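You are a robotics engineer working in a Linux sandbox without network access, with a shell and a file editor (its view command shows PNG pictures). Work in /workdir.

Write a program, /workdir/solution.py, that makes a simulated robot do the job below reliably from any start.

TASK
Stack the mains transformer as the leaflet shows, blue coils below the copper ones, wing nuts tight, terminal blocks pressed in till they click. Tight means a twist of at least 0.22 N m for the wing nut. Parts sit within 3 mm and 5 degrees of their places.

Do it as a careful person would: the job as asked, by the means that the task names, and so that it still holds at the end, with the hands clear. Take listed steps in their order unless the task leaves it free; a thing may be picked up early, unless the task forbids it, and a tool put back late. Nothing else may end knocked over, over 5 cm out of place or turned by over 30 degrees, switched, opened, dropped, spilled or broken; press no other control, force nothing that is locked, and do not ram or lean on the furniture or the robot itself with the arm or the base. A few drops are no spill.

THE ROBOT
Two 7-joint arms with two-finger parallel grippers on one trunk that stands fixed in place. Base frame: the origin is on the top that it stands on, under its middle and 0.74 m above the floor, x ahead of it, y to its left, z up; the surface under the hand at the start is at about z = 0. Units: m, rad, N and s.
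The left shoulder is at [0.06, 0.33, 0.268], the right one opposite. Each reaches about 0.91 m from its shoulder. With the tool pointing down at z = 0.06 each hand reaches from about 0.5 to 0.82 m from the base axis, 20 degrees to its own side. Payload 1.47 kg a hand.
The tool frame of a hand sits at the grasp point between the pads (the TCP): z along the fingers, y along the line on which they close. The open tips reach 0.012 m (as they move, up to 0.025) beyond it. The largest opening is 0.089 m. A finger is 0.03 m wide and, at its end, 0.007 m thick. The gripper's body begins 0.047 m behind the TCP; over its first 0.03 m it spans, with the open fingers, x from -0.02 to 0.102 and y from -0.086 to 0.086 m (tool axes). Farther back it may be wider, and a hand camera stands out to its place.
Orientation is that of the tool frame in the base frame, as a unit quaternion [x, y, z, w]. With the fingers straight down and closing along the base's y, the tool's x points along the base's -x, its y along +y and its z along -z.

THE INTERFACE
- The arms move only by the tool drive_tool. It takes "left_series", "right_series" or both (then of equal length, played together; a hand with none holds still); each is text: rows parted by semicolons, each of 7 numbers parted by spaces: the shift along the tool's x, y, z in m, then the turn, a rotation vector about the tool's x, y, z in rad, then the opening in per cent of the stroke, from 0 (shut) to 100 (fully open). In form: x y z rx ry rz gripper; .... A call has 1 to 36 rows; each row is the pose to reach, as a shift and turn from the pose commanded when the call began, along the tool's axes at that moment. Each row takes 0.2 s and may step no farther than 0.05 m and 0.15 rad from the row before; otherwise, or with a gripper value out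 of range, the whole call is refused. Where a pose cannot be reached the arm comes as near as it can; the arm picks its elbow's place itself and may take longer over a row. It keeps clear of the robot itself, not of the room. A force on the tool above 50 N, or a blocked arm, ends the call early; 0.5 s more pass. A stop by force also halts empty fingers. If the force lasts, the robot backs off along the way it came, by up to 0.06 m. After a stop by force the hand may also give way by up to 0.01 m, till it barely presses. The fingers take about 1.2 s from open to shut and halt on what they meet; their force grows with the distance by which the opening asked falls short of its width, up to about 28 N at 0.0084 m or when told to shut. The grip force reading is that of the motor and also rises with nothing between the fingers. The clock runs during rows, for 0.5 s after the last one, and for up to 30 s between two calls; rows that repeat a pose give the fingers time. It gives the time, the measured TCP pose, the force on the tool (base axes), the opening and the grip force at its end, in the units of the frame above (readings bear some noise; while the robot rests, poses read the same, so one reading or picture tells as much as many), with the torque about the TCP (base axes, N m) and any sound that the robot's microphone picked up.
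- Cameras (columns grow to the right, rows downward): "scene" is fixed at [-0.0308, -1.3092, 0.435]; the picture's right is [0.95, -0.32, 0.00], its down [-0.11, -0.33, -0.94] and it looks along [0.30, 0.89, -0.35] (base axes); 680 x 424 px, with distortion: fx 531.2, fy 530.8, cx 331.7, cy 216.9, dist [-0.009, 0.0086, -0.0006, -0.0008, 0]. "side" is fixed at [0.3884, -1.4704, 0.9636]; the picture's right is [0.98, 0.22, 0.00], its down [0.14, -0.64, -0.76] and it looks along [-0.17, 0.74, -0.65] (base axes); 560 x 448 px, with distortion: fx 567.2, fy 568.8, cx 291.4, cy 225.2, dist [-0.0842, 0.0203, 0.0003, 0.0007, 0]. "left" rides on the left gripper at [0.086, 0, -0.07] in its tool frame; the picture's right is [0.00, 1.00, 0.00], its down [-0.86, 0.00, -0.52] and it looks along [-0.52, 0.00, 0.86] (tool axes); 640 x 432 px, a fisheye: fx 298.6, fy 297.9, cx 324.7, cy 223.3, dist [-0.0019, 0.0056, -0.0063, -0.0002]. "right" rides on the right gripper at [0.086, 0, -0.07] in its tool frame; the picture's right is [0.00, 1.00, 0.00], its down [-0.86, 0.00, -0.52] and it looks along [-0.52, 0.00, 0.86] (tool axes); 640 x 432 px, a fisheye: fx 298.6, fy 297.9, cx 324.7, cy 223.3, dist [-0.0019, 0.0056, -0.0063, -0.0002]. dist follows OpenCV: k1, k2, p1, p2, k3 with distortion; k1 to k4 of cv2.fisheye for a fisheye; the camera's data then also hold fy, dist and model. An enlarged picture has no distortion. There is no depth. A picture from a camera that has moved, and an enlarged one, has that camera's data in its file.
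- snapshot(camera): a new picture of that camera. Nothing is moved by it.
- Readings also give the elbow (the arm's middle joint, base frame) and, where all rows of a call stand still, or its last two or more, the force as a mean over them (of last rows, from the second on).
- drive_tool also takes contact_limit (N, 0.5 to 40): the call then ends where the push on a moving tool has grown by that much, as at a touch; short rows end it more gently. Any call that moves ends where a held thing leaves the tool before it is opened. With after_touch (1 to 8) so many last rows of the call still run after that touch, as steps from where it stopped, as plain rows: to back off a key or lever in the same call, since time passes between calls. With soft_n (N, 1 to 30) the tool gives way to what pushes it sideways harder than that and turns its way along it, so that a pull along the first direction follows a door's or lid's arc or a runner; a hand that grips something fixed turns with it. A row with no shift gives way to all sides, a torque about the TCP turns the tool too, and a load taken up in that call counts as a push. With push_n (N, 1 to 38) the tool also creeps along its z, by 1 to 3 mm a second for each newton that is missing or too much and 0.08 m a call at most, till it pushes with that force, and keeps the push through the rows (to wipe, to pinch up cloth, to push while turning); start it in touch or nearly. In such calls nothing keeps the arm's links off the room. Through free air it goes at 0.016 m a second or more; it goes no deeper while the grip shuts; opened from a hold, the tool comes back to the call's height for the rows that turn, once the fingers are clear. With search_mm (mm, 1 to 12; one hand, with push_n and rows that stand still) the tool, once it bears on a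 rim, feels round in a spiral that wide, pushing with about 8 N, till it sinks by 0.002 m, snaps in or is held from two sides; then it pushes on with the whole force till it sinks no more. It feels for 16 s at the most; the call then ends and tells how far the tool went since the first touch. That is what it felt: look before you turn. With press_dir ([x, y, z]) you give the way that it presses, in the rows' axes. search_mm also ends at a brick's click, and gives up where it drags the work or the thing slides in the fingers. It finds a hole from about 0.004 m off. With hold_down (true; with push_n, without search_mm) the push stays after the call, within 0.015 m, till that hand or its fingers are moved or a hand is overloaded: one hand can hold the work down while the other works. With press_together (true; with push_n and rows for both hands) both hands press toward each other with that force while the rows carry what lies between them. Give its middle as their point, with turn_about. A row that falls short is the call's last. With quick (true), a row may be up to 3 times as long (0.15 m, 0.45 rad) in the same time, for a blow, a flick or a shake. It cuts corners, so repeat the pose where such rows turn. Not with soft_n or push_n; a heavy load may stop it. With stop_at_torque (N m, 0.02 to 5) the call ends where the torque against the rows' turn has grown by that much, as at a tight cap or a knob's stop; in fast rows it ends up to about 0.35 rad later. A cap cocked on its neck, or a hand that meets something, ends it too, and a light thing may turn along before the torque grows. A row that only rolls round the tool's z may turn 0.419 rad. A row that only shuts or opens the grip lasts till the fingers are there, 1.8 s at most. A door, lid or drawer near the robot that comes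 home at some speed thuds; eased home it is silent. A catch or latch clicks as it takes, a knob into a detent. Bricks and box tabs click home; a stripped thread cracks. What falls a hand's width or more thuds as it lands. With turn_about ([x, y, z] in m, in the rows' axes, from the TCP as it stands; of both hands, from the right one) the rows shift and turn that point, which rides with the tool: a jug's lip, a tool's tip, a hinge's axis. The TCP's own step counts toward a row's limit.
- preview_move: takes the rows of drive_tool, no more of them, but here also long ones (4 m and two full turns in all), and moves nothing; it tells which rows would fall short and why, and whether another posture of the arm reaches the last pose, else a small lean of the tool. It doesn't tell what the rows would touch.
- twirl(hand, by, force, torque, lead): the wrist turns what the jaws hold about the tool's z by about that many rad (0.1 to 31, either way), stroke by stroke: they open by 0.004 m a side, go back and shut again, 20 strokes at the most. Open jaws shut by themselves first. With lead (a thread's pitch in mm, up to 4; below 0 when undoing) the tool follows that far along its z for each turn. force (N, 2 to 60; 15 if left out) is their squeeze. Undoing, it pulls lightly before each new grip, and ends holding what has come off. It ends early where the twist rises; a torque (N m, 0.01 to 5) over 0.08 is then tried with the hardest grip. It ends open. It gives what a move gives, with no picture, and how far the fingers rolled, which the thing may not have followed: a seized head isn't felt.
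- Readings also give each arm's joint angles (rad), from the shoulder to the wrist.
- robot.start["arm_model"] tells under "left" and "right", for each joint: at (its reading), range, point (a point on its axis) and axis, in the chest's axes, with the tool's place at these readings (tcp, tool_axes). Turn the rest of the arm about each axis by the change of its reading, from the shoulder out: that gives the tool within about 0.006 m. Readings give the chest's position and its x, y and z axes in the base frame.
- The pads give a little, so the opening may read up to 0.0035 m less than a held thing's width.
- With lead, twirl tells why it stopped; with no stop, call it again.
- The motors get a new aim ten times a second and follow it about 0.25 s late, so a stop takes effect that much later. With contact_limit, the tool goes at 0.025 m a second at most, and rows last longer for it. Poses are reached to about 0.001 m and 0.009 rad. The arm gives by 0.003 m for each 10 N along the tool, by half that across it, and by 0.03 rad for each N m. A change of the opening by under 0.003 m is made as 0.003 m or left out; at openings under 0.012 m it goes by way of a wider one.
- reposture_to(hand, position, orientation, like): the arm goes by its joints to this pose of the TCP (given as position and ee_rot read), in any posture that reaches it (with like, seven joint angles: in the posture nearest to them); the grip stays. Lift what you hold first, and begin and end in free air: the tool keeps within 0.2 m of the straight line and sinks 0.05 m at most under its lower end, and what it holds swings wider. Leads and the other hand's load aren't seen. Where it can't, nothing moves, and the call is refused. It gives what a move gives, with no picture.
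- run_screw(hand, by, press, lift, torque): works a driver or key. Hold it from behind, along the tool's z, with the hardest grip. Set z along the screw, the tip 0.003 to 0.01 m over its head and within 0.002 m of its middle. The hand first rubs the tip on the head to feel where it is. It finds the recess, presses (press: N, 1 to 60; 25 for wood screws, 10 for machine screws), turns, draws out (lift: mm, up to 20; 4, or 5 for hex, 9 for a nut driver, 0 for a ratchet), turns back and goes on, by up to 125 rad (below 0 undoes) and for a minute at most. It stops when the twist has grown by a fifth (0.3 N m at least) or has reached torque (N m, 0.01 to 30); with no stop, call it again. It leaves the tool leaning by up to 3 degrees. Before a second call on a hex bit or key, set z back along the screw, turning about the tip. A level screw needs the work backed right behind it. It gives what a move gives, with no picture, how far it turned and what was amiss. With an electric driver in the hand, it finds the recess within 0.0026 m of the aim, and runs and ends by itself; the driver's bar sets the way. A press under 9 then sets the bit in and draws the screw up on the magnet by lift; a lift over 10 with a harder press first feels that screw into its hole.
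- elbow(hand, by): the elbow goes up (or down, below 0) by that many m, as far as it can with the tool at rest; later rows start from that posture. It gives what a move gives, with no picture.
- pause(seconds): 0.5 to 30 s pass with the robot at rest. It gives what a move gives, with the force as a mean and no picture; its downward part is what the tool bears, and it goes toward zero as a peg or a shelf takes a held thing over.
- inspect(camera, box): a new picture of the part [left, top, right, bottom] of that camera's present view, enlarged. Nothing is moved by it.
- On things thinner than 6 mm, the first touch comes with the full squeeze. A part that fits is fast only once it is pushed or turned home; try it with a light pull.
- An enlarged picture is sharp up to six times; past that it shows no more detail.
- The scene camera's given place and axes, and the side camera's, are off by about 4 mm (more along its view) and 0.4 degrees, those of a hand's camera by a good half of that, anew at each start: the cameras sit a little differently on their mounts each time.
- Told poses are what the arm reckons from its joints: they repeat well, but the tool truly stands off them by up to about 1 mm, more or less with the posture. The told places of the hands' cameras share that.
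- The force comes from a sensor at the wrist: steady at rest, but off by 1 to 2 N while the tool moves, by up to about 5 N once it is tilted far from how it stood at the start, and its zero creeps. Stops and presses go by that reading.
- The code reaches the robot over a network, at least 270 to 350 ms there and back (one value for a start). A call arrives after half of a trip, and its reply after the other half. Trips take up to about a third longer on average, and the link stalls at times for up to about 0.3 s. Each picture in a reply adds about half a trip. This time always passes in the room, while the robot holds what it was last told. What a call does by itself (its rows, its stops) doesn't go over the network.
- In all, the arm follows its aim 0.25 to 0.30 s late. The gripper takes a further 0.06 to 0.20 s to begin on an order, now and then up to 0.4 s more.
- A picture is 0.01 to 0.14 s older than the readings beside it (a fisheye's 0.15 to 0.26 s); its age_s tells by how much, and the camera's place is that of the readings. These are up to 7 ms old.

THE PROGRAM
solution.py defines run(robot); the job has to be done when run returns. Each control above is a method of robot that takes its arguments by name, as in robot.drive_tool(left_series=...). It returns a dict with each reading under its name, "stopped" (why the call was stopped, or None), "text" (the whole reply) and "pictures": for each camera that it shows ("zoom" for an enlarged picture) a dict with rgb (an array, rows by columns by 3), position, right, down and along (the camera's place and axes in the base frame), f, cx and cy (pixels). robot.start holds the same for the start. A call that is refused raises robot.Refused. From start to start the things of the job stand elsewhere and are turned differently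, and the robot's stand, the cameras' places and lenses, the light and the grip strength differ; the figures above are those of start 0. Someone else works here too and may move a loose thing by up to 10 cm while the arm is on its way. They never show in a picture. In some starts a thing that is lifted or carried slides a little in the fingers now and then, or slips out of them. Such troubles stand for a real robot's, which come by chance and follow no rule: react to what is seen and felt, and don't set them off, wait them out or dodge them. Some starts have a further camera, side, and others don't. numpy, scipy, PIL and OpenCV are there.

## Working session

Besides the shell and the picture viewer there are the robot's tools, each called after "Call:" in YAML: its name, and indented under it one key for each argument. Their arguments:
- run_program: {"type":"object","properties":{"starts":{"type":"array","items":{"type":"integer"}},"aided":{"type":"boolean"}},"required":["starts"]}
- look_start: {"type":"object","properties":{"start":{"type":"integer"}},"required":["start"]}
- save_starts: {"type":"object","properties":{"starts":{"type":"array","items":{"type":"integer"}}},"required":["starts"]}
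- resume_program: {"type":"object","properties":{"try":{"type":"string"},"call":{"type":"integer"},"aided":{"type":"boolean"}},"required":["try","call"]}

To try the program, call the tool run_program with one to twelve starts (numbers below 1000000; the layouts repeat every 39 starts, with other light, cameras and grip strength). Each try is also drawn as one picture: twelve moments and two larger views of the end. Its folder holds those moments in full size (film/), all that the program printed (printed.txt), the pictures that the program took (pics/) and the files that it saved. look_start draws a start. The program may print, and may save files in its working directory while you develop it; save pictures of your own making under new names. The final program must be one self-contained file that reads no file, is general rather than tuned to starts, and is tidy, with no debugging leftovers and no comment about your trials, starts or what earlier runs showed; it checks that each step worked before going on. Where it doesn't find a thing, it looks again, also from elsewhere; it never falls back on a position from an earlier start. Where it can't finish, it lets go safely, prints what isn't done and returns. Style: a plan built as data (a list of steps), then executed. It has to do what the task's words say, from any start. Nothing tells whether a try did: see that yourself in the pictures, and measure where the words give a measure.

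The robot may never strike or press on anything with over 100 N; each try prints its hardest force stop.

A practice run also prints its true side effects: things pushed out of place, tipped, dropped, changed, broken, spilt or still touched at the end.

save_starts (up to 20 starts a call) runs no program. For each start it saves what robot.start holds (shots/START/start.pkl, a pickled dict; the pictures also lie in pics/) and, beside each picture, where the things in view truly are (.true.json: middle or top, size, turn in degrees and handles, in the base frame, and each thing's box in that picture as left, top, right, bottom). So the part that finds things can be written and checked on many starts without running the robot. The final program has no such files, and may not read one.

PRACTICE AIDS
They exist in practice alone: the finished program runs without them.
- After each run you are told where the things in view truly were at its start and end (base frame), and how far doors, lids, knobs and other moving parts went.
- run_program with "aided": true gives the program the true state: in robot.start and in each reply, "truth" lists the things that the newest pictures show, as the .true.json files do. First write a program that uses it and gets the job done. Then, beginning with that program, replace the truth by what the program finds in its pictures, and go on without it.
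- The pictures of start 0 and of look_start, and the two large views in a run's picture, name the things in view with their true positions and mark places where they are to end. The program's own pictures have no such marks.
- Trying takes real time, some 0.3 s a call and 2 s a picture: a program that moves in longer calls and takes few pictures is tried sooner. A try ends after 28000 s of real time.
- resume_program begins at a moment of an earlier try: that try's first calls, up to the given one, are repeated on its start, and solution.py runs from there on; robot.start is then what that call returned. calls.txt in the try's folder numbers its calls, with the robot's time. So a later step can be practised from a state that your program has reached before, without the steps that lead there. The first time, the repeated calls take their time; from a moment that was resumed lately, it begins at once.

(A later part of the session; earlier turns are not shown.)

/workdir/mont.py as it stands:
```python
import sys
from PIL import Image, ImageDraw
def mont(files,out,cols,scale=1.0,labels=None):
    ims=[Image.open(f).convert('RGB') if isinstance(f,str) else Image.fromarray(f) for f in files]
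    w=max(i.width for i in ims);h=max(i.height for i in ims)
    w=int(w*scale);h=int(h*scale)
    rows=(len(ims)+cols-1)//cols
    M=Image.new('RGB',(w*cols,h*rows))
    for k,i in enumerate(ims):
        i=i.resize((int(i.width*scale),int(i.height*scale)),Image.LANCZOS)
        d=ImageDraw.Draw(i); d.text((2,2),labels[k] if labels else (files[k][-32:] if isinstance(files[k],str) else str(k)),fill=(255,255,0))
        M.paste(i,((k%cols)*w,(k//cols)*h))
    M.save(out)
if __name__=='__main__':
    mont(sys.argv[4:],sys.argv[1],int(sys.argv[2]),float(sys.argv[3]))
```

```bash
cd /workdir; cat src/g_worker.py src/h_plan.py; cat dev/hooks.py; cat dev/x4.py
```

```text
# ---------------------------------------------------------------- working with the hands

SEEN_SUPPORT = 0.5
SIDE_STEP = 45 * MM
ON_STUD = np.array([0.5 * MM, 0.5 * MM, 3 * MM, 0.003, 0.003, 0.1])
PITCH, WINGS_BELOW_TCP, WING_ROOM = 1.25 * MM, 28.2 * MM, 48 * MM
STROKE_START, FAST_ROLL, TIGHT = -2.2, 0.4, 0.36
IN_FINGERS = np.array([2 * MM, 0.4 * MM, 1.5 * MM, 0.012, 0.08, 0.012])
STANDING = np.array([1.5 * MM, 1.5 * MM, 0.7 * MM, 0.003, 0.003, 0.02])
FEELERS = MM * np.array([(0, 0), (1, 0), (-1, 0), (0, 1), (0, -1), (1.2, 1.2), (-1.2, 1.2), (-1.2, -1.2), (1.2, -1.2)])
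# Hand, place of the TCP and heading for pictures of the bench; the second round looks from elsewhere.
SURVEYS = [[("left", 0.33, 0.17, 0), ("left", 0.36, 0.4, 0), ("right", 0.33, -0.8, 0), ("right", 0.33, -0.55, 0),
            ("right", 0.36, -0.3, 0), ("right", 0.33, -0.05, 0)],
           [("right", x, y, heading) for x, heading in ((0.22, -QUARTER), (0.45, QUARTER))
            for y in (-0.75, -0.52, -0.15, 0.02)]
           + [("left", x, y, heading) for x, heading in ((0.22, -QUARTER), (0.45, QUARTER)) for y in (0.15, 0.5)]]


class Worker:
    def __init__(self, robot):
        self.robot, self.bench = robot, Bench()
        self.hands = {name: Hand(robot, name) for name in ("right", "left")}
        self.planner = Planner(self.bench, list(self.hands.values()))
        self.parked = set()

    # ---- getting about

    def travel(self, hand, pose):
        for other in self.hands.values():
            if other is not hand:
                self.park(other)
        self.swing(hand, pose)

    def swing(self, hand, pose):
        self.parked.discard(hand)
        if np.linalg.norm(to_twist(inverse(hand.pose) @ pose) * (1, 1, 1, 0.1, 0.1, 0.1)) < 12 * MM:
            return hand.follow([pose])
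        path = self.planner.path(hand, pose)
        if path is None:
            self.straighten(hand)
            path = self.planner.path(hand, pose)
        if path is None:
            self.planner.failed.append((hand, pose))
            raise Trouble(f"the {hand.name} arm finds no way there")
        hand.follow(path)

    def straighten(self, hand):
        """Rises, and puts the arm back in its plain posture."""
        place = polar(hand.pose, hand.arm.base)
        high = from_polar((np.clip(place[0], 0.3, 0.42), place[1], 0.4, np.clip(place[3], -2.5, 2.5), 0), hand.arm.base)
        hand.follow(self.planner.path(hand, high) or [raised(hand.aim, max(0.3 - hand.pose[2, 3], 0))])
        plain = from_polar((*polar(high, hand.arm.base)[:3], 0, 0), hand.arm.base)
        with contextlib.suppress(self.robot.Refused):
            hand.read(self.robot.reposture_to(
                hand=hand.name, position=plain[:3, 3].tolist(), like=hand.arm.solve(plain[None])[0][0].tolist(),
                orientation=Rotation.from_matrix(plain[:3, :3]).as_quat().tolist()))

    def park(self, hand):
        if hand not in self.parked:
            self.swing(hand, from_polar((0.34, math.copysign(1.2, hand.arm.base[1]), 0.36, 0, 0), hand.arm.base))
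            self.parked.add(hand)

    # ---- looking

    def survey(self, stations):
        pictures = []
        for name, x, y, heading in stations:
            if self.bench.area[1] - 0.15 < y < self.bench.area[3] + 0.15:
                with contextlib.suppress(Trouble):
                    self.travel(self.hands[name], tool_pose((x, y, 0.38), heading, 0.26))
                    pictures.append(self.hands[name].snapshot())
        return pictures

    def find_everything(self):
        bench, pictures = self.bench, []
        for stations in SURVEYS:
            pictures += self.survey(stations)
            if bench.of_kind("core") or bench.find_core(pictures):
                bench.find_kit(pictures)
                if all(len(bench.of_kind(kind)) == count for kind, count, _ in KIT):
                    break
        if not bench.of_kind("core"):
            raise Trouble("the core is not to be seen")

    def calibrate(self, hand):
        """Fits the camera's mount to views of one thing from several sides."""
        if hand.calibrated:
            return
        hand.calibrated = True
        things = [thing for thing in self.bench.things if thing.kind in ("core", "bar", "spacer", "blue coil",
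                                                                         "copper coil", "yoke")]
        thing = min(things, key=lambda t: abs(polar(t.pose, hand.arm.base)[0] - 0.42) - 2 * t.shape.radius)
        bearing, middle = polar(thing.pose, hand.arm.base)[1], thing.pose[:3, 3]
        pictures = []
        for twist, lean, height in ((-2.0, 0, 0.2), (-0.7, 0.45, 0.2), (0.6, 0, 0.33), (1.9, -0.15, 0.2)):
            with contextlib.suppress(Trouble):
                self.travel(hand, tool_pose((*middle[:2], height), bearing - twist, lean))
                pictures.append(hand.zoom(middle + (0, 0, 0.03), 2.2 * thing.shape.radius))
        if len(pictures) > 2:
            others = self.bench.besides(thing)
            pose = sweep(thing.shape, thing.pose, pictures, others, (6 * MM, 6 * MM, 0, 0, 0, 0.04), 2 * MM)
            pose = refine(thing.shape, pose, pictures, others, reach=4 * MM, calibrate=True)
            if support(thing.shape, pose, pictures, others) > SEEN_SUPPORT:
                thing.pose = pose
            else:
                hand.mount_error, hand.calibrated = np.eye(4), False

    def measure(self, thing, pictures, play, axes=np.eye(3), spans=None):
        """Fits the thing anew, and tells whether the pictures bear it out."""
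        shape, others = thing.shape, self.bench.besides(thing)
        starts = [thing.pose, sweep(shape, thing.pose, pictures, others, spans, 1.2 * MM, axes)]
        poses = [refine(shape, start, pictures, others, play, axes, reach=1.5 * MM) for start in starts]
        scores = [support(shape, pose, pictures, others) for pose in poses]
        best = int(scores[1] > scores[0] + 0.02)
        thing.score = scores[best]
        if thing.score > SEEN_SUPPORT:
            thing.pose = poses[best]
        return thing.score > SEEN_SUPPORT

    def look_at(self, hand, thing):
        """Measures a loose thing from close by; one that has gone is looked for."""
        picture = hand.zoom(thing.pose[:3, 3], 2 * thing.shape.radius + 0.03)
        swing = 0.12 if len(thing.shape.alike) < 24 else 0
        if not self.measure(thing, [picture], ON_TOP, spans=(7 * MM, 7 * MM, 0, 0, 0, swing)):
            self.search_near(hand, thing)
            raise Replan(f"the {thing.kind} is not where it was")

    def search_near(self, hand, thing):
        self.bench.things.remove(thing)
        with contextlib.suppress(Trouble):
            self.travel(hand, tool_pose((*hand.pose[:2, 3], 0.28), polar(hand.pose, hand.arm.base)[1]))
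        ways = [(lying, floor) for lying in thing.shape.rests for floor in {0.0, LAID_OUT_AT[thing.kind]}]
        self.bench.find(thing.kind, 1, [hand.snapshot()], overlap(self.bench.area, square_about(thing.pose, 0.14)), ways)

    def measure_load(self, hand):
        thing, axes = hand.load, hand.pose[:3, :3]
        pictures = [hand.zoom(thing.pose[:3, 3], 2 * thing.shape.radius + 0.02)]
        if not (self.measure(thing, pictures, IN_FINGERS, axes, (2.4 * MM, 0, 2.4 * MM, 0, 0.06, 0))
                or self.measure(thing, pictures, IN_FINGERS, axes, (12 * MM, 0, 12 * MM, 0, 0.4, 0))):
            raise Trouble(f"the {thing.kind} is not seen in the fingers")
        hand.in_hand = inverse(hand.pose) @ thing.pose

    def measure_holder(self, holder, pictures):
        """Fits what a part goes onto. It stands level, but each arm sees it a little differently."""
        level = holder.shape.rests[0].pose[2, 3] if holder not in self.bench.fitted else holder.level
        heading = math.atan2(holder.pose[1, 0], holder.pose[0, 0])
        holder.pose = shift(*holder.pose[:2, 3], level) @ turn(Z, heading)
        if not (self.measure(holder, pictures, STANDING, spans=(3.6 * MM, 3.6 * MM, 0, 0, 0, 0.015))
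                or self.measure(holder, pictures, STANDING, spans=(15 * MM, 15 * MM, 0, 0, 0, 0.12))):
            raise Trouble(f"the {holder.kind} is not seen where it was")

    # ---- taking and putting

    def take(self, thing, leg):
        hand, width = leg.hand, leg.grip.width
        self.calibrate(hand)
        hand.asked = width + 2 * FINGER_ROOM
        planned = thing.pose @ leg.grip.tool
        self.travel(hand, raised(planned, LOOK_HEIGHT))
        self.look_at(hand, thing)
        grasp = thing.pose @ leg.grip.tool
        if gap_between(grasp, planned) > 7 * MM or angle_between(grasp, planned) > 0.12:
            raise Replan(f"the {thing.kind} lies a little differently")
        hand.follow([raised(grasp, 45 * MM)])
        short = hand.lower(raised(grasp, 4 * MM), 3, 3 * MM) + 4 * MM
        if short < 6 * MM:
            short = hand.lower(grasp, 2, 1 * MM)
        if short > 2.5 * MM:
            hand.rise(LOOK_HEIGHT - short)
            raise Trouble(f"the fingers met something beside the {thing.kind}")
        hand.set_fingers(0)
        if abs(hand.opening - width + 1 * MM) > 2.5 * MM:
            hand.set_fingers(width + 2 * FINGER_ROOM)
            hand.rise(LOOK_HEIGHT)
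            raise Trouble(f"the fingers did not close on the {thing.kind}")
        hand.load, hand.held_width, hand.in_hand = thing, width, inverse(hand.pose) @ thing.pose
        hand.in_hand = make_pose(inverse(leg.grip.tool)[:3, :3], hand.in_hand[:3, 3])
        hand.in_hand[1, 3] = inverse(leg.grip.tool)[1, 3]
        hand.rise(40 * MM)

    def align(self, hand, seat):
        """Brings the load just above its seat. What it goes onto is first seen from both sides."""
        holder, views = seat.holder, []
        if holder:
            tool = seat.place @ inverse(hand.in_hand)
            height = max(seat.rise + LOOK_HEIGHT / 2, STUD_TOP * MM + 0.03 - seat.place[2, 3]) * (holder.kind != "board")
            ahead, across = unit(np.cross(tool[:3, 1], (0, 0, -1))), tool[:3, 1]
            long = hand.load.shape.radius > 0.07
            for back, side in [(0, 1), (0.11, 1), (0.11, -1), (0, -1)] if long else [(0.03, 1), (0.03, -1)]:
                self.travel(hand, shift(*(side * SIDE_STEP * across - back * ahead)) @ raised(tool, max(height, 0.045)))
                views.append(hand.zoom(seat.place[:3, 3] + (0, 0, seat.rise / 2), 0.22 if long else 0.16))
            self.measure_holder(holder, views)
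            self.measure_load(hand)
        for height in (LOOK_HEIGHT / 2,) * (not holder) + (5 * MM,) * 3:
            self.travel(hand, raised(seat.place, seat.rise + height) @ inverse(hand.in_hand))
            expected = inverse(seat.place) @ hand.load.pose
            self.measure_load(hand)
            if holder and not long:
                self.measure_holder(holder, [*views, hand.zoom(seat.place[:3, 3] + (0, 0, seat.rise / 2), 0.16)])
            change = to_twist(inverse(expected) @ inverse(seat.place) @ hand.load.pose)
            if height < 10 * MM and np.linalg.norm(change * (1, 1, 1, 0.03, 0.03, 0.03)) < 1.2 * MM:
                return

    def enter(self, hand, seat):
        """Starts the load over or into its holder, feeling round where it bears on the rim."""
        for x, y in FEELERS:
            tool = shift(x, y) @ seat.place @ inverse(hand.in_hand)
            if x or y:
                hand.follow([raised(tool, seat.rise + 2 * MM)])
            if hand.sink(raised(tool, seat.rise - 6 * MM), 6, 1 * MM) < 2 * MM:
                return tool
        hand.rise(LOOK_HEIGHT / 2)
        raise Trouble(f"the {hand.load.kind} does not fit onto the {seat.holder.kind}")

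    def put(self, leg):
        hand, seat, thing = leg.hand, leg.seat, leg.hand.load
        self.align(hand, seat)
        tool = self.enter(hand, seat) if seat.rise else seat.place @ inverse(hand.in_hand)
        if seat.rise > 12 * MM:
            hand.sink(raised(tool, 5 * MM), 7, 4 * MM)
        short = hand.lower(raised(tool, -1.5 * MM), 3, 1 * MM) - 1.5 * MM
        if short > thing.shape.dip + 3 * MM:
            raise Trouble(f"the {thing.kind} stops short of its seat")
        hand.load, thing.pose = None, seat.place
        hand.set_fingers(leg.grip.width + 2 * LET_GO_ROOM)
        hand.rise(seat.rise + LOOK_HEIGHT / 2)

    def screw(self, leg):
        """Starts the nut on its stud, then runs it down by half turns, pinching the wings' faces."""
        hand, nut, seat = leg.hand, leg.hand.load, leg.seat
        twist = polar(seat.place @ inverse(hand.in_hand), hand.arm.base)[3]
        seat = replace(seat, pose=seat.pose @ turn(Z, twist - STROKE_START))
        self.align(hand, seat)
        hand.sink(raised(seat.place, -4 * MM) @ inverse(hand.in_hand), 3, 1 * MM)
        axis, heading = seat.place[:3, 3], heading_of(hand.pose)
        hand.roll(axis, 1.5 * math.pi, 0.4, push_n=4, stop_at_torque=0.15)
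        hand.load, nut.pose = None, shift(*axis[:2], nut.pose[2, 3]) @ turn(Z, heading_of(hand.pose) + QUARTER)
        for stroke in range(24):
            force = hand.force
            hand.set_fingers(WING_ROOM)
            if stroke % 4 == 0:
                self.measure_nut(hand, nut)
            axis = axis + 0.1 * MM * (force - hand.force)
            back = (heading - heading_of(hand.pose) - 1) % (2 * math.pi) + 1
            hand.follow([tool_pose((*axis[:2], nut.pose[2, 3] + WINGS_BELOW_TCP), heading - back)])
            hand.roll(axis, -back, FAST_ROLL)
            hand.set_fingers(0)
            stopped = hand.roll(axis, math.pi, FAST_ROLL, PITCH / 2, stop_at_torque=0.12)
            nut.pose = shift(*axis[:2], nut.pose[2, 3] - PITCH / 2) @ turn(Z, heading_of(hand.pose))
            if stopped:
                break
        for _ in range(10):
            if hand.torque[Z] > TIGHT:
                break
            hand.roll(axis, 0.08, 0.04)
        nut.pose = shift(*nut.pose[:3, 3]) @ turn(Z, heading_of(hand.pose))
        hand.set_fingers(WING_ROOM)
        hand.follow([raised(hand.aim, 20 * MM), raised(hand.aim, 20 * MM) @ turn(Z, -QUARTER)])
        self.measure_nut(hand, nut)
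        hand.rise(0.03)

    def measure_nut(self, hand, nut):
        self.measure(nut, [hand.zoom(nut.pose[:3, 3], 0.06)], ON_STUD, spans=(0, 0, 3.6 * MM, 0, 0, 0))

    def plug(self, leg):
        self.put(leg)

    def bring(self, kind, seat, finish):
        """Brings a part of the kind to the seat, with stops on the way where needed."""
        thing = None
        for _ in range(8):
            if thing not in self.bench.things:
                thing = min(self.bench.loose(kind), key=lambda t: gap_between(t.pose, seat.place))
            leg = self.planner.first_leg(thing, seat)
            try:
                self.take(thing, leg)
            except Replan:
                continue
            (finish if leg.last else Worker.put)(self, leg)
            if leg.last:
                self.bench.fitted.append(thing)
                thing.pose = seat.place if kind != "nut" else thing.pose
                thing.level = seat.pose[2, 3]
                return thing, leg
        raise Trouble(f"the {kind} did not get to its place")


# ---------------------------------------------------------------- the leaflet's steps

@dataclass
class Step:
    kind: str
    x: float            # the part's middle along the core (mm)
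    z: float            # and its height (mm)
    rise: float         # how far it is lowered over its leg or stud (mm)
    finish: callable = Worker.put
    holder: str = "core"
    max_lean: float = LEANS[1]


def pair(kind, x, bottom, height, over):
    return [Step(kind, side * x, bottom + height / 2, over - bottom) for side in (1, -1)]


PLAN = [
    *pair("spacer", LEG, PLATE_TOP, 6, LEG_TOP),
    *pair("blue coil", LEG, PLATE_TOP + 6, 28, LEG_TOP),
    *pair("spacer", LEG, PLATE_TOP + 34, 6, LEG_TOP),
    *pair("copper coil", LEG, PLATE_TOP + 40, 28, LEG_TOP),
    Step("yoke", 0, LEG_TOP + 12, 0),
    *pair("sleeve", STUD, COLLAR_TOP, 94, STUD_TOP),
    Step("bar", 0, BAR_TOP - 4, STUD_TOP - BAR_TOP + 8),
    *pair("washer", STUD, BAR_TOP, 3, STUD_TOP),
    *(Step("nut", side * STUD, STUD_TOP + 10.5, 0, Worker.screw, max_lean=0) for side in (1, -1)),
    *(Step("terminal", side * SOCKET, 4 + 8, 7, Worker.plug, "bar", 0) for side in (1, -1)),
]


def run(robot):
    worker = Worker(robot)
    worker.find_everything()
    for step in PLAN:
        seat = Seat(shift(step.x * MM, 0, step.z * MM), worker.bench.of_kind(step.holder)[0], step.rise * MM, step.max_lean)
        worker.bring(step.kind, seat, step.finish)
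# ---- dev hooks
import time as _time, pickle as _pickle, traceback as _tb, os as _os
_LOG=open('log.txt','w'); _T0=_time.time(); _ST={'calls':0,'clock':0,'n':0,'truth':None}
np.set_printoptions(suppress=True,precision=2,linewidth=200)
_os.makedirs('v',exist_ok=True)
def log(*a):
    _LOG.write('[%d %.0f %.0fs] '%(_ST['calls'],_ST['clock'],_time.time()-_T0)+' '.join(str(x) for x in a)+'\n');_LOG.flush()
def _d(T):
    return '(%.1f %.1f %.1f y%.1f t%.1f)'%(*(T[:3,3]*1e3),math.degrees(math.atan2(T[1,0],T[0,0])),math.degrees(math.acos(min(1,np.abs(T[2,:3]).max()))))
def _tool(T):
    return '(%.1f %.1f %.1f h%.0f l%.0f)'%(*(T[:3,3]*1e3),math.degrees(math.atan2(T[0,1],-T[1,1])),math.degrees(lean_of(T)))
class _Robot:
    def __init__(s,r): s._r=r; s.start=r.start; s.Refused=r.Refused
    def __getattr__(s,n):
        f=getattr(s._r,n)
        def g(**k):
            _ST['calls']+=1
            try: r=f(**k)
            except s._r.Refused as e:
                log('REFUSED',n,e);raise
            _ST['clock']=r.get('clock',_ST['clock'])
            if 'truth' in r and r['truth']: _ST['truth']=r['truth']
            if n=='preview_move':
                if 'fall short' in r['text']: log('  preview:',r['text'][:260].replace('\n',' '))
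            elif n not in('inspect','snapshot'):
                h=k.get('hand') or ('left' if 'left_series' in k else 'right')
                T=make_pose(Rotation.from_quat(r[h+'_ee_rot']).as_matrix(),r[h+'_position'])
                opt={a:b for a,b in k.items() if 'series' not in a and a not in('like','orientation','position')}
                rows=k[h+'_series'].count(';')+1 if h+'_series' in k else ''
                ex={a:b for a,b in r.items() if a not in s.start and 'joints allow' not in a and a!='truth' and 'mean force' not in a and not a.startswith('stopped')}
                log('   .',n[:5],h[0],rows,opt or '',_tool(T),'op %.1f'%(r[h+'_opening']*1e3),'g%.0f'%r[h+'_gripper_force'],'F',r[h+'_ft_force'],'Tz',r[h+'_wrist_torque'][2],'q3 %.1f q7 %.1f'%(r[h+'_joint angles'][2],r[h+'_joint angles'][6]),(r['stopped'] or '').replace('the force on the tool changed by as much as was asked; the commanded pose now lies on the row','contact').replace(' hand)',')')[:110],ex or '')
            return r
        return g
def _wrap(cls,name,before=None,after=None):
    f=getattr(cls,name,None)
    if f is None: return
    def g(*a,**k):
        c=before(*a,**k) if before else None
        try: r=f(*a,**k)
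        except Trouble as e:
            if not hasattr(e,'seen'): e.seen=1; log('TROUBLE in',name,':',e)
            raise
        if after: after(r,c,*a,**k)
        return r
    setattr(cls,name,g)
def _draw(pic,thing,pose,others):
    im=(255*(pic.image/255)**.8).astype(np.uint8).copy()
    e=pic.visible_edges(thing.shape,pose,others)
    for u in pic.project(to_world(pose,e[:,:3])): cv2.circle(im,(int(u[0]*16),int(u[1]*16)),20,(255,0,255),-1,cv2.LINE_AA,4)
    return im
def _keep(pic):
    ok,jpg=cv2.imencode('.jpg',pic.data['rgb'],[1,95])
    return dict({k:v for k,v in pic.data.items() if k!='rgb'},jpg=jpg,tool=pic.tool,opening=pic.opening,mount=pic.hand.mount_error,in_hand=pic.hand.in_hand)
def _measured(r,c,w,thing,pictures,*a,**k):
    _ST['n']+=1;n=_ST['n'];others=w.bench.besides(thing)
    D=thing.pose[:3,3]-c[:3,3]
    log('  measure#%d'%n,thing.kind,r,'s%.2f'%thing.score,_d(thing.pose),'moved',D*1e3,'%.1fdeg'%math.degrees(angle_between(c,thing.pose)))
    _pickle.dump(dict(kind=thing.kind,before=c,after=thing.pose,args=a,kw=k,pics=[_keep(p) for p in pictures],others=[(t.kind,t.pose) for t in others],load=[i for i,t in enumerate(others) if t is pictures[0].hand.load]),open('v/%03d.pkl'%n,'wb'))
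_wrap(Worker,'measure',lambda w,t,*a,**k:t.pose,_measured)
_wrap(Planner,'first_leg',lambda *a:_time.time(),lambda r,c,p,t,s:log('LEG',t.kind,_d(t.pose),r.hand.name,'w%.0f'%(r.grip.width*1e3),_tool(t.pose@r.grip.tool),'->',_tool(r.seat.place@r.grip.tool),'last' if r.last else 'stop','cost %.1f'%getattr(r,'cost',0),'%.1fs'%(_time.time()-c)))
_wrap(Worker,'calibrate',lambda w,h:h.calibrated,lambda r,c,w,h:c or log('CALIBRATED',h.name,h.calibrated,to_twist(h.mount_error)*1e3))
_wrap(Bench,'find',None,lambda r,c,b,kind,*a,**k:log('FIND',kind,['%s %.2f'%(_d(t.pose),t.score) for t in r]))
for _n in('take','put','travel','swing','align','bring','straighten','search_near'):
    _wrap(Worker,_n,lambda *a,_n=_n,**k:log(' >',_n) if _n in('put','straighten','search_near') else None)
_W={}
_wrap(Worker,'__init__',None,lambda r,c,w,*a:_W.update(w=w))
def _save_state(*a,**k):
    w=_W['w'];b=w.bench
    _pickle.dump(dict(things=[(t.kind,t.pose,t in b.fitted,{k:v for k,v in vars(t).items() if k not in('kind','pose')}) for t in b.things],area=b.area,room=b.room.pose,mount={n:(h.mount_error,h.calibrated) for n,h in w.hands.items()},parked=[h.name for h in w.parked],start={k:v for k,v in w.robot.start.items() if k in('arm_model','chest axes','chest position')},hands={n:(h.aim,h.asked) for n,h in w.hands.items()}),open('v/state%04d.pkl'%_ST['calls'],'wb'))
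_wrap(Planner,'first_leg',_save_state)
def _restore(w,blob):
    import base64
    st=_pickle.loads(base64.b64decode(blob));b=w.bench;b.things=[]
    for k,p,f,x in st['things']:
        t=Thing(k,p);vars(t).update(x);b.things.append(t)
        if f:b.fitted.append(t)
    b.core=b.of_kind('core')[0];b.area=st['area'];b.room.pose=st['room']
    for n,(m,c) in st['mount'].items(): w.hands[n].mount_error,w.hands[n].calibrated=m,c
    w.parked={w.hands[n] for n in st['parked']}
    for n,(a,o) in st.get('hands',{}).items(): w.hands[n].aim,w.hands[n].asked=a,o
_run=run
_RESUME=None
def run(robot):
    robot=_Robot(robot)
    if _RESUME:
        import base64
        blob,step,call=_RESUME; st=_pickle.loads(base64.b64decode(blob)); _ST['calls']=call
        print('resumed with',sorted(k for k in robot.start if 'left' not in k and 'right' not in k),list(robot.start['pictures']))
        robot.start=dict(robot.start); 
        for k,v in st.get('start',{}).items(): robot.start.setdefault(k,v)
        robot.start['pictures']=dict(robot.start.get('pictures') or {})
        for n in('left','right'):
            if n not in robot.start['pictures']: robot.start['pictures'][n]=robot.snapshot(camera=n)['pictures'][n]
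        Worker.find_everything=lambda w:_restore(w,blob)
        PLAN[:]=PLAN[step:]
    try: _run(robot)
    except Exception:
        log(_tb.format_exc());print(_tb.format_exc()[-300:])
    _save_state();log('END')
def _plug(w,leg):
    h,seat=leg.hand,leg.seat
    w.align(h,seat)
    def pic(n):
        z=h.zoom(h.load.pose[:3,3],0.07);cv2.imwrite(f'z{n}.png',z.data['rgb'][...,::-1])
    pic(0)
    tool=seat.place@inverse(h.in_hand);log('SEAT TOOL',_tool(tool))
    h.lower(raised(tool,-1*MM),3,0.5*MM);pic(1)
    h.lower(raised(tool,-1*MM),6,0.5*MM);pic(2)
    raise Trouble('end')
PLAN[16].finish=_plug
for _s in PLAN[16:]: _s.max_lean=0
```

```bash
cd /workdir; ls runs; cat dev/vm.py dev/vl.sh dev/ps.py; for r in 012 013 015 016 020 022; do echo == $r; grep -E "LEG|measure#|TROUBLE" runs/${r}_*/log.txt | grep -v -E "core|board" | cut -c1-150 | head -50; done
```

```text
002_start0
003_start3
004_start0
005_start1
006_start1
007_start0
007_start13
007_start3
007_start4
007_start6
007_start7
007_start8
007_start9
008_start1
009_start1
010_start1
011_start1
012_start1
013_start1
014_start1
015_start1
016_start1
017_start1
018_start1
019_start1
020_start1
021_start1
022_start1
from off import *
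def loadm(run,n):
    d=pickle.load(open(glob.glob(f'/workdir/runs/{int(run):03d}_*/v/{int(n):03d}.pkl')[0] if str(run).isdigit() else f'/workdir/runs/{run}/v/{int(n):03d}.pkl','rb'))
    pics=[];oth=[Thing(*o) for o in d['others']]
    for p in d['pics']:
        h=FH();h.pose=p['tool'];h.opening=p['opening'];h.mount_error=p['mount'];h.in_hand=p.get('in_hand');h.load=oth[d['load'][0]] if d.get('load') else None
        pics.append(Picture(dict(p,rgb=cv2.imdecode(p['jpg'],1)),h))
    return d,pics,oth
if __name__=='__main__':
    ims=[]
    for n in sys.argv[2:]:
        d,pics,oth=loadm(sys.argv[1],n)
        ims+=[draw(p,[Thing(d['kind'],d['after'])],oth) for p in pics]
    mont(ims,'/workdir/pics/m1.png',min(3,len(ims)),.8 if len(ims)>2 else 1)
#!/bin/bash
# overlay of the last N measures of a run
cd /workdir/dev; r=$1; n=${2:-1}; rm -f ../pics/m1.png
python3 vm.py $r $(ls ../runs/$(printf %03d $r)_*/v/[0-9]*.pkl | tail -n $n | sed 's/.*v\/0*//;s/.pkl//')
from off import *
class FR:
    class Refused(Exception): pass
    def __init__(s,st): s.start=st
def world(run,call,start=None):
    d=glob.glob(f'/workdir/runs/{int(run):03d}_*')[0]
    st=pickle.load(open(f'{d}/v/state{call:04d}.pkl','rb'))
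    s0=pickle.load(open(f'/workdir/shots/{int(d.split("start")[1])%39 if int(d.split("start")[1])%39<20 else 0}/start.pkl','rb')); s0.update(st.get('start',{}))
    w=Worker(FR(s0));b=w.bench;b.things=[]
    for k,p,f,x in st['things']:
        t=Thing(k,p);vars(t).update(x);b.things.append(t)
        if f:b.fitted.append(t)
    b.core=b.of_kind('core')[0];b.area=st['area'];b.room.pose=st['room']
    return w
def tool(T): return '(%.1f %.1f %.1f h%.0f l%.0f)'%(*(T[:3,3]*1e3),math.degrees(math.atan2(T[0,1],-T[1,1])),math.degrees(lean_of(T)))
== 012
[22 40 54s] LEG spacer (412.7 -42.4 20.0 y63.8 t0.0) right w50 (412.7 -42.4 42.4 h64 l0) -> (418.1 -163.1 59.4 h19 l0) last cost 0.8 0.3s
[37 97 69s]   measure#1 spacer True s0.87 (409.0 -43.5 20.0 y63.5 t0.0) moved [-3.71 -1.11  0.01] 0.2deg
[45 112 75s]   measure#2 spacer True s0.85 (417.7 -160.5 141.0 y19.4 t0.2) moved [ 0.11 -0.09 -0.04] 0.2deg
[48 115 78s]   measure#4 spacer True s0.82 (417.9 -160.6 111.4 y19.4 t0.2) moved [-0.05  0.16  0.26] 0.1deg
[54 130 85s] LEG spacer (334.3 -8.5 20.0 y63.9 t0.0) left w50 (334.3 -8.5 42.4 h-26 l-0) -> (346.1 -185.9 59.5 h-160 l-0) last cost 0.9 0.2s
[72 169 99s]   measure#6 spacer True s0.83 (334.4 -7.3 20.0 y63.4 t0.0) moved [ 0.02  1.2  -0.01] 0.5deg
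[80 186 106s]   measure#7 spacer True s0.87 (346.9 -187.7 141.4 y-70.4 t0.3) moved [ 0.44 -0.2   0.2 ] 0.2deg
[83 188 108s]   measure#9 spacer True s0.82 (346.6 -187.5 111.8 y-70.9 t0.4) moved [ 0.22 -0.27 -0.16] 0.2deg
[89 203 115s] LEG blue coil (208.4 92.5 14.0 y58.6 t0.0) right w50 (208.4 92.5 27.6 h59 l0) -> (418.0 -162.1 68.3 h20 l0) last cost 0.0 0.3s
[99 229 123s]   measure#11 blue coil True s0.85 (207.6 93.4 14.0 y58.6 t0.0) moved [-0.78  0.81  0.03] 0.0deg
[107 245 130s]   measure#12 blue coil True s0.90 (418.7 -162.1 152.8 y19.7 t0.3) moved [ 0.43 -0.01  0.34] 0.2deg
[110 248 133s]   measure#14 blue coil True s0.88 (417.0 -161.1 121.9 y19.7 t0.3) moved [-0.05 -0.27 -0.23] 0.1deg
[116 262 142s] LEG blue coil (235.2 246.7 14.0 y62.4 t0.0) right w50 (235.2 246.7 27.6 h-28 l0) -> (220.0 84.3 27.6 h60 l-0) stop cost 2.2 0.4s
[119 268 144s]   measure#16 blue coil True s0.83 (229.0 246.0 14.0 y62.3 t0.0) moved [-6.18 -0.71  0.02] 0.2deg
[127 284 150s]   measure#17 blue coil True s0.75 (220.3 84.1 49.3 y150.0 t0.4) moved [0.15 0.25 0.2 ] 0.2deg
[129 285 152s]   measure#18 blue coil True s0.82 (219.9 84.4 18.7 y149.9 t0.4) moved [0.04 0.08 0.22] 0.1deg
[132 291 154s] LEG blue coil (220.0 84.3 14.0 y150.0 t0.0) left w50 (220.0 84.3 27.6 h-30 l-0) -> (346.2 -186.1 67.8 h-160 l-0) last cost 0.6 0.2s
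[138 309 159s]   measure#19 blue coil True s0.83 (221.2 83.6 14.0 y149.8 t0.0) moved [ 1.18 -0.66  0.  ] 0.2deg
[146 325 166s]   measure#20 blue coil True s0.93 (347.4 -186.0 152.0 y19.6 t0.3) moved [-0.58 -0.69 -0.07] 0.4deg
[149 328 168s]   measure#22 blue coil True s0.91 (346.6 -187.2 121.4 y19.7 t0.0) moved [0.87 0.04 0.61] 0.2deg
[155 343 174s] LEG spacer (446.4 29.1 20.0 y63.5 t0.0) right w50 (446.4 29.1 42.4 h64 l0) -> (417.7 -162.0 93.7 h20 l0) last cost 0.2 0.2s
[165 368 182s]   measure#24 spacer True s0.86 (446.5 31.5 20.0 y63.5 t0.0) moved [0.12 2.32 0.02] 0.1deg
[173 383 187s]   measure#25 spacer True s0.86 (417.5 -161.9 141.3 y19.1 t0.3) moved [ 0.04  0.16 -0.35] 0.3deg
[176 385 190s]   measure#27 spacer True s0.85 (417.0 -160.3 111.3 y19.6 t0.2) moved [-0.4  -0.53  0.16] 0.1deg
[178 390 193s] TROUBLE in put : the spacer does not go over
== 013
[157 0 100s] LEG spacer (446.4 29.1 20.0 y63.5 t0.0) right w50 (446.4 29.1 42.4 h64 l0) -> (417.7 -162.0 93.7 h20 l0) last cost 0.2 0.4s
[167 369 109s]   measure#1 spacer True s0.88 (446.3 31.5 20.0 y63.5 t0.0) moved [-0.11  2.33  0.01] 0.0deg
[175 384 114s]   measure#2 spacer True s0.88 (418.5 -161.8 141.3 y19.4 t0.3) moved [0.74 0.24 0.29] 0.2deg
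[178 386 117s]   measure#4 spacer True s0.88 (417.9 -159.9 111.0 y19.4 t0.1) moved [-0.48 -0.39 -0.1 ] 0.2deg
[184 399 124s] LEG spacer (375.4 69.8 20.0 y63.6 t0.0) right w50 (375.4 69.8 42.4 h64 l0) -> (346.2 -185.9 93.7 h20 l0) last cost 0.2 0.2s
[187 403 126s]   measure#6 spacer True s0.90 (371.0 68.7 20.0 y63.5 t0.0) moved [-4.31 -1.07  0.01] 0.1deg
[195 418 131s]   measure#7 spacer True s0.90 (346.6 -186.1 140.7 y19.6 t0.2) moved [ 0.14  0.17 -0.  ] 0.2deg
[198 420 134s]   measure#9 spacer True s0.89 (346.0 -186.5 111.2 y19.7 t0.2) moved [ 0.04 -0.11  0.06] 0.1deg
[204 433 142s] LEG copper coil (560.7 -402.9 14.0 y38.2 t0.0) right w50 (560.7 -402.9 27.6 h-52 l0) -> (417.8 -160.7 101.6 h20 l-0) last cost 0.0 0.2s
[207 438 144s]   measure#11 copper coil True s0.93 (560.9 -399.6 14.0 y38.2 t0.0) moved [0.24 3.22 0.  ] 0.0deg
[215 453 149s]   measure#12 copper coil True s0.95 (418.3 -160.3 151.6 y109.4 t0.3) moved [ 0.24 -0.04 -0.1 ] 0.1deg
[218 455 152s]   measure#14 copper coil True s0.93 (416.9 -161.0 123.0 y109.5 t0.2) moved [0.02 0.24 0.1 ] 0.3deg
[224 468 158s] LEG copper coil (147.7 -559.5 14.0 y47.9 t0.0) right w50 (147.7 -559.5 27.6 h-42 l0) -> (346.2 -185.9 102.0 h20 l0) last cost 1.6 0.1s
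[227 475 160s]   measure#16 copper coil True s0.97 (147.2 -559.0 14.0 y47.8 t0.0) moved [-0.48  0.57 -0.01] 0.0deg
[235 492 166s]   measure#17 copper coil True s0.85 (344.2 -187.3 149.6 y109.4 t1.2) moved [-2.6  -0.85 -1.39] 1.1deg
[238 494 168s]   measure#19 copper coil True s0.95 (348.6 -185.9 124.3 y109.4 t1.2) moved [2.54 0.67 1.79] 1.2deg
[241 497 171s]   measure#21 copper coil True s0.95 (346.5 -185.8 122.0 y109.5 t0.1) moved [-0.02  0.   -0.25] 0.1deg
[247 510 178s] LEG yoke (442.8 225.7 12.0 y45.9 t0.0) right w24 (442.8 225.7 30.7 h46 l0) -> (381.2 -173.9 133.7 h19 l0) last cost 0.1 0.3s
[250 514 179s]   measure#23 yoke True s0.68 (438.1 223.3 12.0 y45.8 t0.0) moved [-4.75 -2.45 -0.01] 0.1deg
[258 529 184s]   measure#24 yoke True s0.73 (381.1 -173.4 151.5 y19.0 t1.0) moved [0.7  0.34 0.94] 1.0deg
[261 532 187s]   measure#26 yoke True s0.87 (381.6 -173.4 119.5 y19.4 t1.1) moved [-0.69 -0.44 -0.77] 1.2deg
[264 535 189s]   measure#28 yoke True s0.84 (382.0 -173.0 119.9 y19.4 t0.1) moved [ 0.32 -0.04 -0.02] 0.0deg
[268 541 196s] LEG sleeve (376.1 -372.2 57.0 y0.0 t0.0) right w15 (376.1 -372.2 115.3 h-15 l-0) -> (458.0 -146.1 138.7 h20 l0) last cost 0.5 2.8s
[271 548 198s]   measure#30 sleeve True s0.93 (375.6 -370.1 57.0 y0.0 t0.0) moved [-0.41  2.11 -0.  ] 0.0deg
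[279 562 203s]   measure#31 sleeve True s0.66 (457.0 -146.7 230.5 y34.6 t0.2) moved [-1.44 -0.79 -1.49] 0.2deg
[282 565 205s]   measure#33 sleeve True s0.62 (457.8 -146.2 202.1 y34.6 t0.5) moved [-0.57  0.24 -0.66] 0.3deg
[289 583 222s] LEG sleeve (370.9 -491.7 57.0 y0.0 t0.0) right w15 (370.9 -491.7 115.3 h-30 l-0) -> (305.7 -200.8 138.3 h20 l0) last cost 0.6 1.1s
[292 589 224s]   measure#35 sleeve True s0.92 (371.0 -489.9 57.0 y0.0 t0.0) moved [ 0.06  1.82 -0.  ] 0.0deg
[300 604 229s]   measure#36 sleeve True s0.75 (306.3 -201.4 229.9 y49.5 t0.2) moved [-0.6  -0.24 -1.6 ] 0.2deg
[303 606 232s]   measure#38 sleeve True s0.71 (304.7 -201.5 201.8 y49.3 t0.1) moved [-0.58 -0.26 -0.2 ] 0.1deg
[309 623 248s] LEG bar (214.5 -109.8 16.0 y74.1 t0.0) left w30 (214.5 -109.8 39.0 h-106 l0) -> (381.9 -173.8 153.9 h20 l-0) last cost 0.2 0.2s
[315 640 253s]   measure#40 bar True s0.96 (215.8 -109.8 16.0 y74.1 t0.0) moved [ 1.33  0.08 -0.  ] 0.0deg
[323 656 260s]   measure#41 bar True s0.85 (382.5 -173.4 188.9 y-160.9 t0.3) moved [ 0.79 -0.1  -0.03] 0.3deg
== 015
[311 0 1s] LEG bar (214.5 -109.8 16.0 y74.1 t0.0) left w30 (214.5 -109.8 39.0 h-106 l0) -> (381.9 -173.8 153.9 h20 l-0) last cost 0.3 0.2s
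[317 640 6s]   measure#1 bar True s0.95 (215.7 -110.0 16.0 y74.1 t0.0) moved [ 1.22 -0.12 -0.02] 0.0deg
[335 666 22s]   measure#3 bar True s0.90 (367.1 -131.3 189.1 y-160.5 t0.2) moved [-0.19  0.16 -0.15] 0.1deg
[338 670 24s]   measure#4 bar True s0.85 (381.7 -174.1 158.4 y-160.5 t0.2) moved [-0.22 -0.07  0.19] 0.1deg
[343 682 32s] LEG washer (243.8 -366.3 19.5 y-0.0 t0.0) right w24 (247.8 -367.4 46.6 h-15 l-30) -> (462.4 -145.5 163.3 h20 l-30) last cost 1.9 1.4s
[349 699 38s]   measure#5 washer True s0.82 (244.9 -364.8 19.5 y0.0 t0.0) moved [ 1.07  1.51 -0.  ] 0.0deg
[361 716 48s]   measure#7 washer True s0.91 (414.4 -114.1 185.5 y34.6 t1.3) moved [-0.47  0.11  0.16] 1.1deg
[364 720 50s]   measure#8 washer True s0.90 (456.7 -147.3 156.0 y34.4 t0.9) moved [-0.26  0.22 -0.09] 0.6deg
[370 732 61s] LEG washer (240.4 -485.7 19.5 y-0.0 t0.0) right w24 (238.9 -484.2 46.4 h-45 l-15) -> (302.7 -201.7 163.2 h20 l-15) last cost 1.3 0.8s
[373 738 63s]   measure#10 washer True s0.88 (240.4 -484.5 19.5 y0.0 t0.0) moved [-0.05  1.19 -0.  ] 0.0deg
[379 750 66s] TROUBLE in take : the fingers did not close on the washer
== 016
[372 0 49s] LEG washer (240.4 -485.7 19.5 y-0.0 t0.0) right w24 (238.6 -484.7 46.4 h-30 l-15) -> (302.7 -201.7 163.2 h20 l-15) last cost 1.3 1.4s
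[375 739 51s]   measure#1 washer True s0.88 (240.3 -484.8 19.5 y0.0 t0.0) moved [-0.1   0.93 -0.  ] 0.0deg
[387 757 61s]   measure#3 washer True s0.77 (261.2 -169.4 186.5 y49.8 t0.3) moved [ 0.19 -0.66  0.56] 0.2deg
[390 760 63s]   measure#4 washer True s0.75 (305.4 -201.4 156.6 y49.1 t0.1) moved [ 0.14  0.08 -0.04] 0.2deg
[396 772 79s] LEG nut (370.3 -557.5 8.0 y35.3 t0.0) right w39 (378.1 -568.5 31.4 h-55 l-30) -> (480.0 -419.1 24.0 h90 l60) stop cost 4.9 4.0s
[399 781 82s]   measure#6 nut True s0.54 (370.0 -555.5 8.0 y35.9 t0.0) moved [-0.35  2.   -0.  ] 0.7deg
[405 795 86s] TROUBLE in take : the fingers did not close on the nut
== 020
[418 0 13s] LEG nut (480.0 -395.7 10.5 y180.0 t0.0) right w39 (480.0 -395.7 34.5 h-90 l-0) -> (458.0 -147.0 184.3 h109 l-0) last cost 0.2 0.2s
[421 821 16s]   measure#1 nut True s0.59 (479.2 -394.0 10.5 y-178.9 t0.0) moved [-0.84  1.74 -0.  ] 1.1deg
[434 848 28s]   measure#3 nut True s0.70 (430.6 -194.5 205.1 y24.3 t0.4) moved [ 0.66 -1.33 -0.67] 0.6deg
[437 852 30s]   measure#4 nut True s0.67 (458.4 -146.2 165.2 y24.6 t0.5) moved [ 0.36 -0.29 -0.36] 0.6deg
[443 867 44s]   measure#6 nut True s0.69 (458.1 -146.0 155.4 y25.3 t0.1) moved [ 0.03 -0.27  0.54] 0.5deg
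[448 885 65s]   measure#7 nut True s0.68 (458.1 -146.2 154.9 y25.8 t0.1) moved [ 0.28 -0.28  0.66] 1.0deg
[453 904 88s]   measure#8 nut True s0.68 (458.2 -146.0 154.3 y26.1 t0.1) moved [ 0.4  -0.09  0.65] 1.4deg
[458 923 109s]   measure#9 nut True s0.67 (458.4 -146.1 153.5 y25.8 t0.1) moved [ 0.57 -0.22  0.44] 1.0deg
[463 941 131s]   measure#10 nut True s0.65 (458.1 -145.9 152.8 y26.3 t0.1) moved [ 0.33 -0.02  0.37] 1.5deg
[468 962 158s]   measure#11 nut True s0.67 (458.2 -145.9 152.5 y26.4 t0.1) moved [ 0.04 -0.3   0.7 ] 1.6deg
[473 980 178s]   measure#12 nut True s0.67 (458.2 -145.9 151.8 y26.4 t0.1) moved [ 0.03 -0.35  0.6 ] 1.7deg
[478 998 200s]   measure#13 nut True s0.66 (458.2 -146.3 151.0 y26.8 t0.1) moved [-0.05 -0.73  0.46] 2.0deg
[483 1017 225s]   measure#14 nut True s0.67 (458.2 -146.2 150.4 y27.3 t0.1) moved [ 0.42 -0.47  0.5 ] 2.5deg
[488 1035 245s]   measure#15 nut True s0.67 (458.1 -146.1 149.8 y27.9 t0.1) moved [ 0.43 -0.3   0.5 ] 3.2deg
[493 1054 268s]   measure#16 nut True s0.66 (458.1 -146.2 149.3 y28.2 t0.1) moved [ 0.33 -0.43  0.65] 3.5deg
[498 1072 292s]   measure#17 nut True s0.67 (458.1 -146.2 148.6 y28.8 t0.1) moved [ 0.29 -0.42  0.14] 4.0deg
== 022
[521 0 8s] LEG terminal (393.7 -282.5 9.0 y141.6 t0.0) right w28 (394.6 -281.3 25.8 h-128 l-0) -> (480.0 -397.2 25.8 h90 l-0) stop cost 8.0 4.9s
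[524 1116 12s]   measure#1 terminal True s0.73 (394.2 -280.7 9.0 y142.5 t0.0) moved [0.51 1.82 0.  ] 0.9deg
[533 1136 19s]   measure#2 terminal True s0.71 (479.3 -396.0 45.3 y-0.0 t2.0) moved [0.26 0.17 1.07] 1.8deg
[536 1139 21s]   measure#3 terminal True s0.76 (480.0 -395.6 14.0 y-0.1 t0.9) moved [0.13 0.4  0.33] 0.6deg
[539 1145 25s] LEG terminal (480.0 -395.7 9.0 y0.0 t0.0) right w28 (480.0 -414.8 27.2 h90 l60) -> (360.3 -431.5 37.1 h-2 l-30) stop cost 5.8 2.4s
[542 1151 27s]   measure#4 terminal True s0.67 (480.1 -396.2 9.0 y0.2 t0.0) moved [ 0.09 -0.51  0.  ] 0.2deg
[554 1173 38s]   measure#6 terminal True s0.75 (318.2 -383.9 64.7 y-92.5 t0.3) moved [ 3.94 -0.25  1.6 ] 0.1deg
[557 1177 41s]   measure#7 terminal True s0.74 (342.3 -429.1 29.5 y-92.6 t1.6) moved [-0.41  0.06 -0.22] 1.3deg
```

```bash
cd /workdir/dev; cat off.py | head -40; rm -f ../pics/m1.png; python3 vm.py 22 1 3 4 6 7 && echo ok
```

```text
import sys,pickle,time;sys.path+=['/workdir','/workdir/dev']
import glob
src=''.join(open(f).read() for f in sorted(glob.glob('/workdir/src/*.py')))
exec(compile(src,'/workdir/all.py','exec')); open('/workdir/all.py','w').write(src)
from mont import mont
np.set_printoptions(suppress=True,precision=2,linewidth=200)
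class FH:
    mount_error=np.eye(4);load=None
def load(f,hand=None):
    h=hand or FH();out=[]
    for d in pickle.load(open(f,'rb')):
        h.pose=make_pose(d['R'],d['p']);h.opening=d['opening']
        if 'mount' in d: h.mount_error=d['mount']
        p=Picture(d,h);p.tag=d['tag'];out.append(p)
    return out
def draw(pic,things,others=(),k=1,gam=.8,crop=None):
    im=cv2.resize((255*(pic.image/255)**gam).astype(np.uint8),None,fx=k,fy=k,interpolation=cv2.INTER_CUBIC)
    for t in things:
        e=pic.visible_edges(t.shape,t.pose,[o for o in others if o is not t])
        for u in (pic.project(to_world(t.pose,e[:,:3]))+.5)*k-.5: cv2.circle(im,(int(u[0]*16),int(u[1]*16)),16,(255,0,255),-1,cv2.LINE_AA,4)
    return im
NAMES={'transformer core':'core','iron yoke':'yoke','clamp bar':'bar','fibre spacer':'spacer','primary coil':'blue coil','secondary coil':'copper coil','stud sleeve':'sleeve','steel washer':'washer','wing nut':'nut'}
def desc(T): return '%.1f %.1f %.1f yaw %.1f'%(*(T[:3,3]*1e3),math.degrees(math.atan2(T[1,0],T[0,0])))
ok
```

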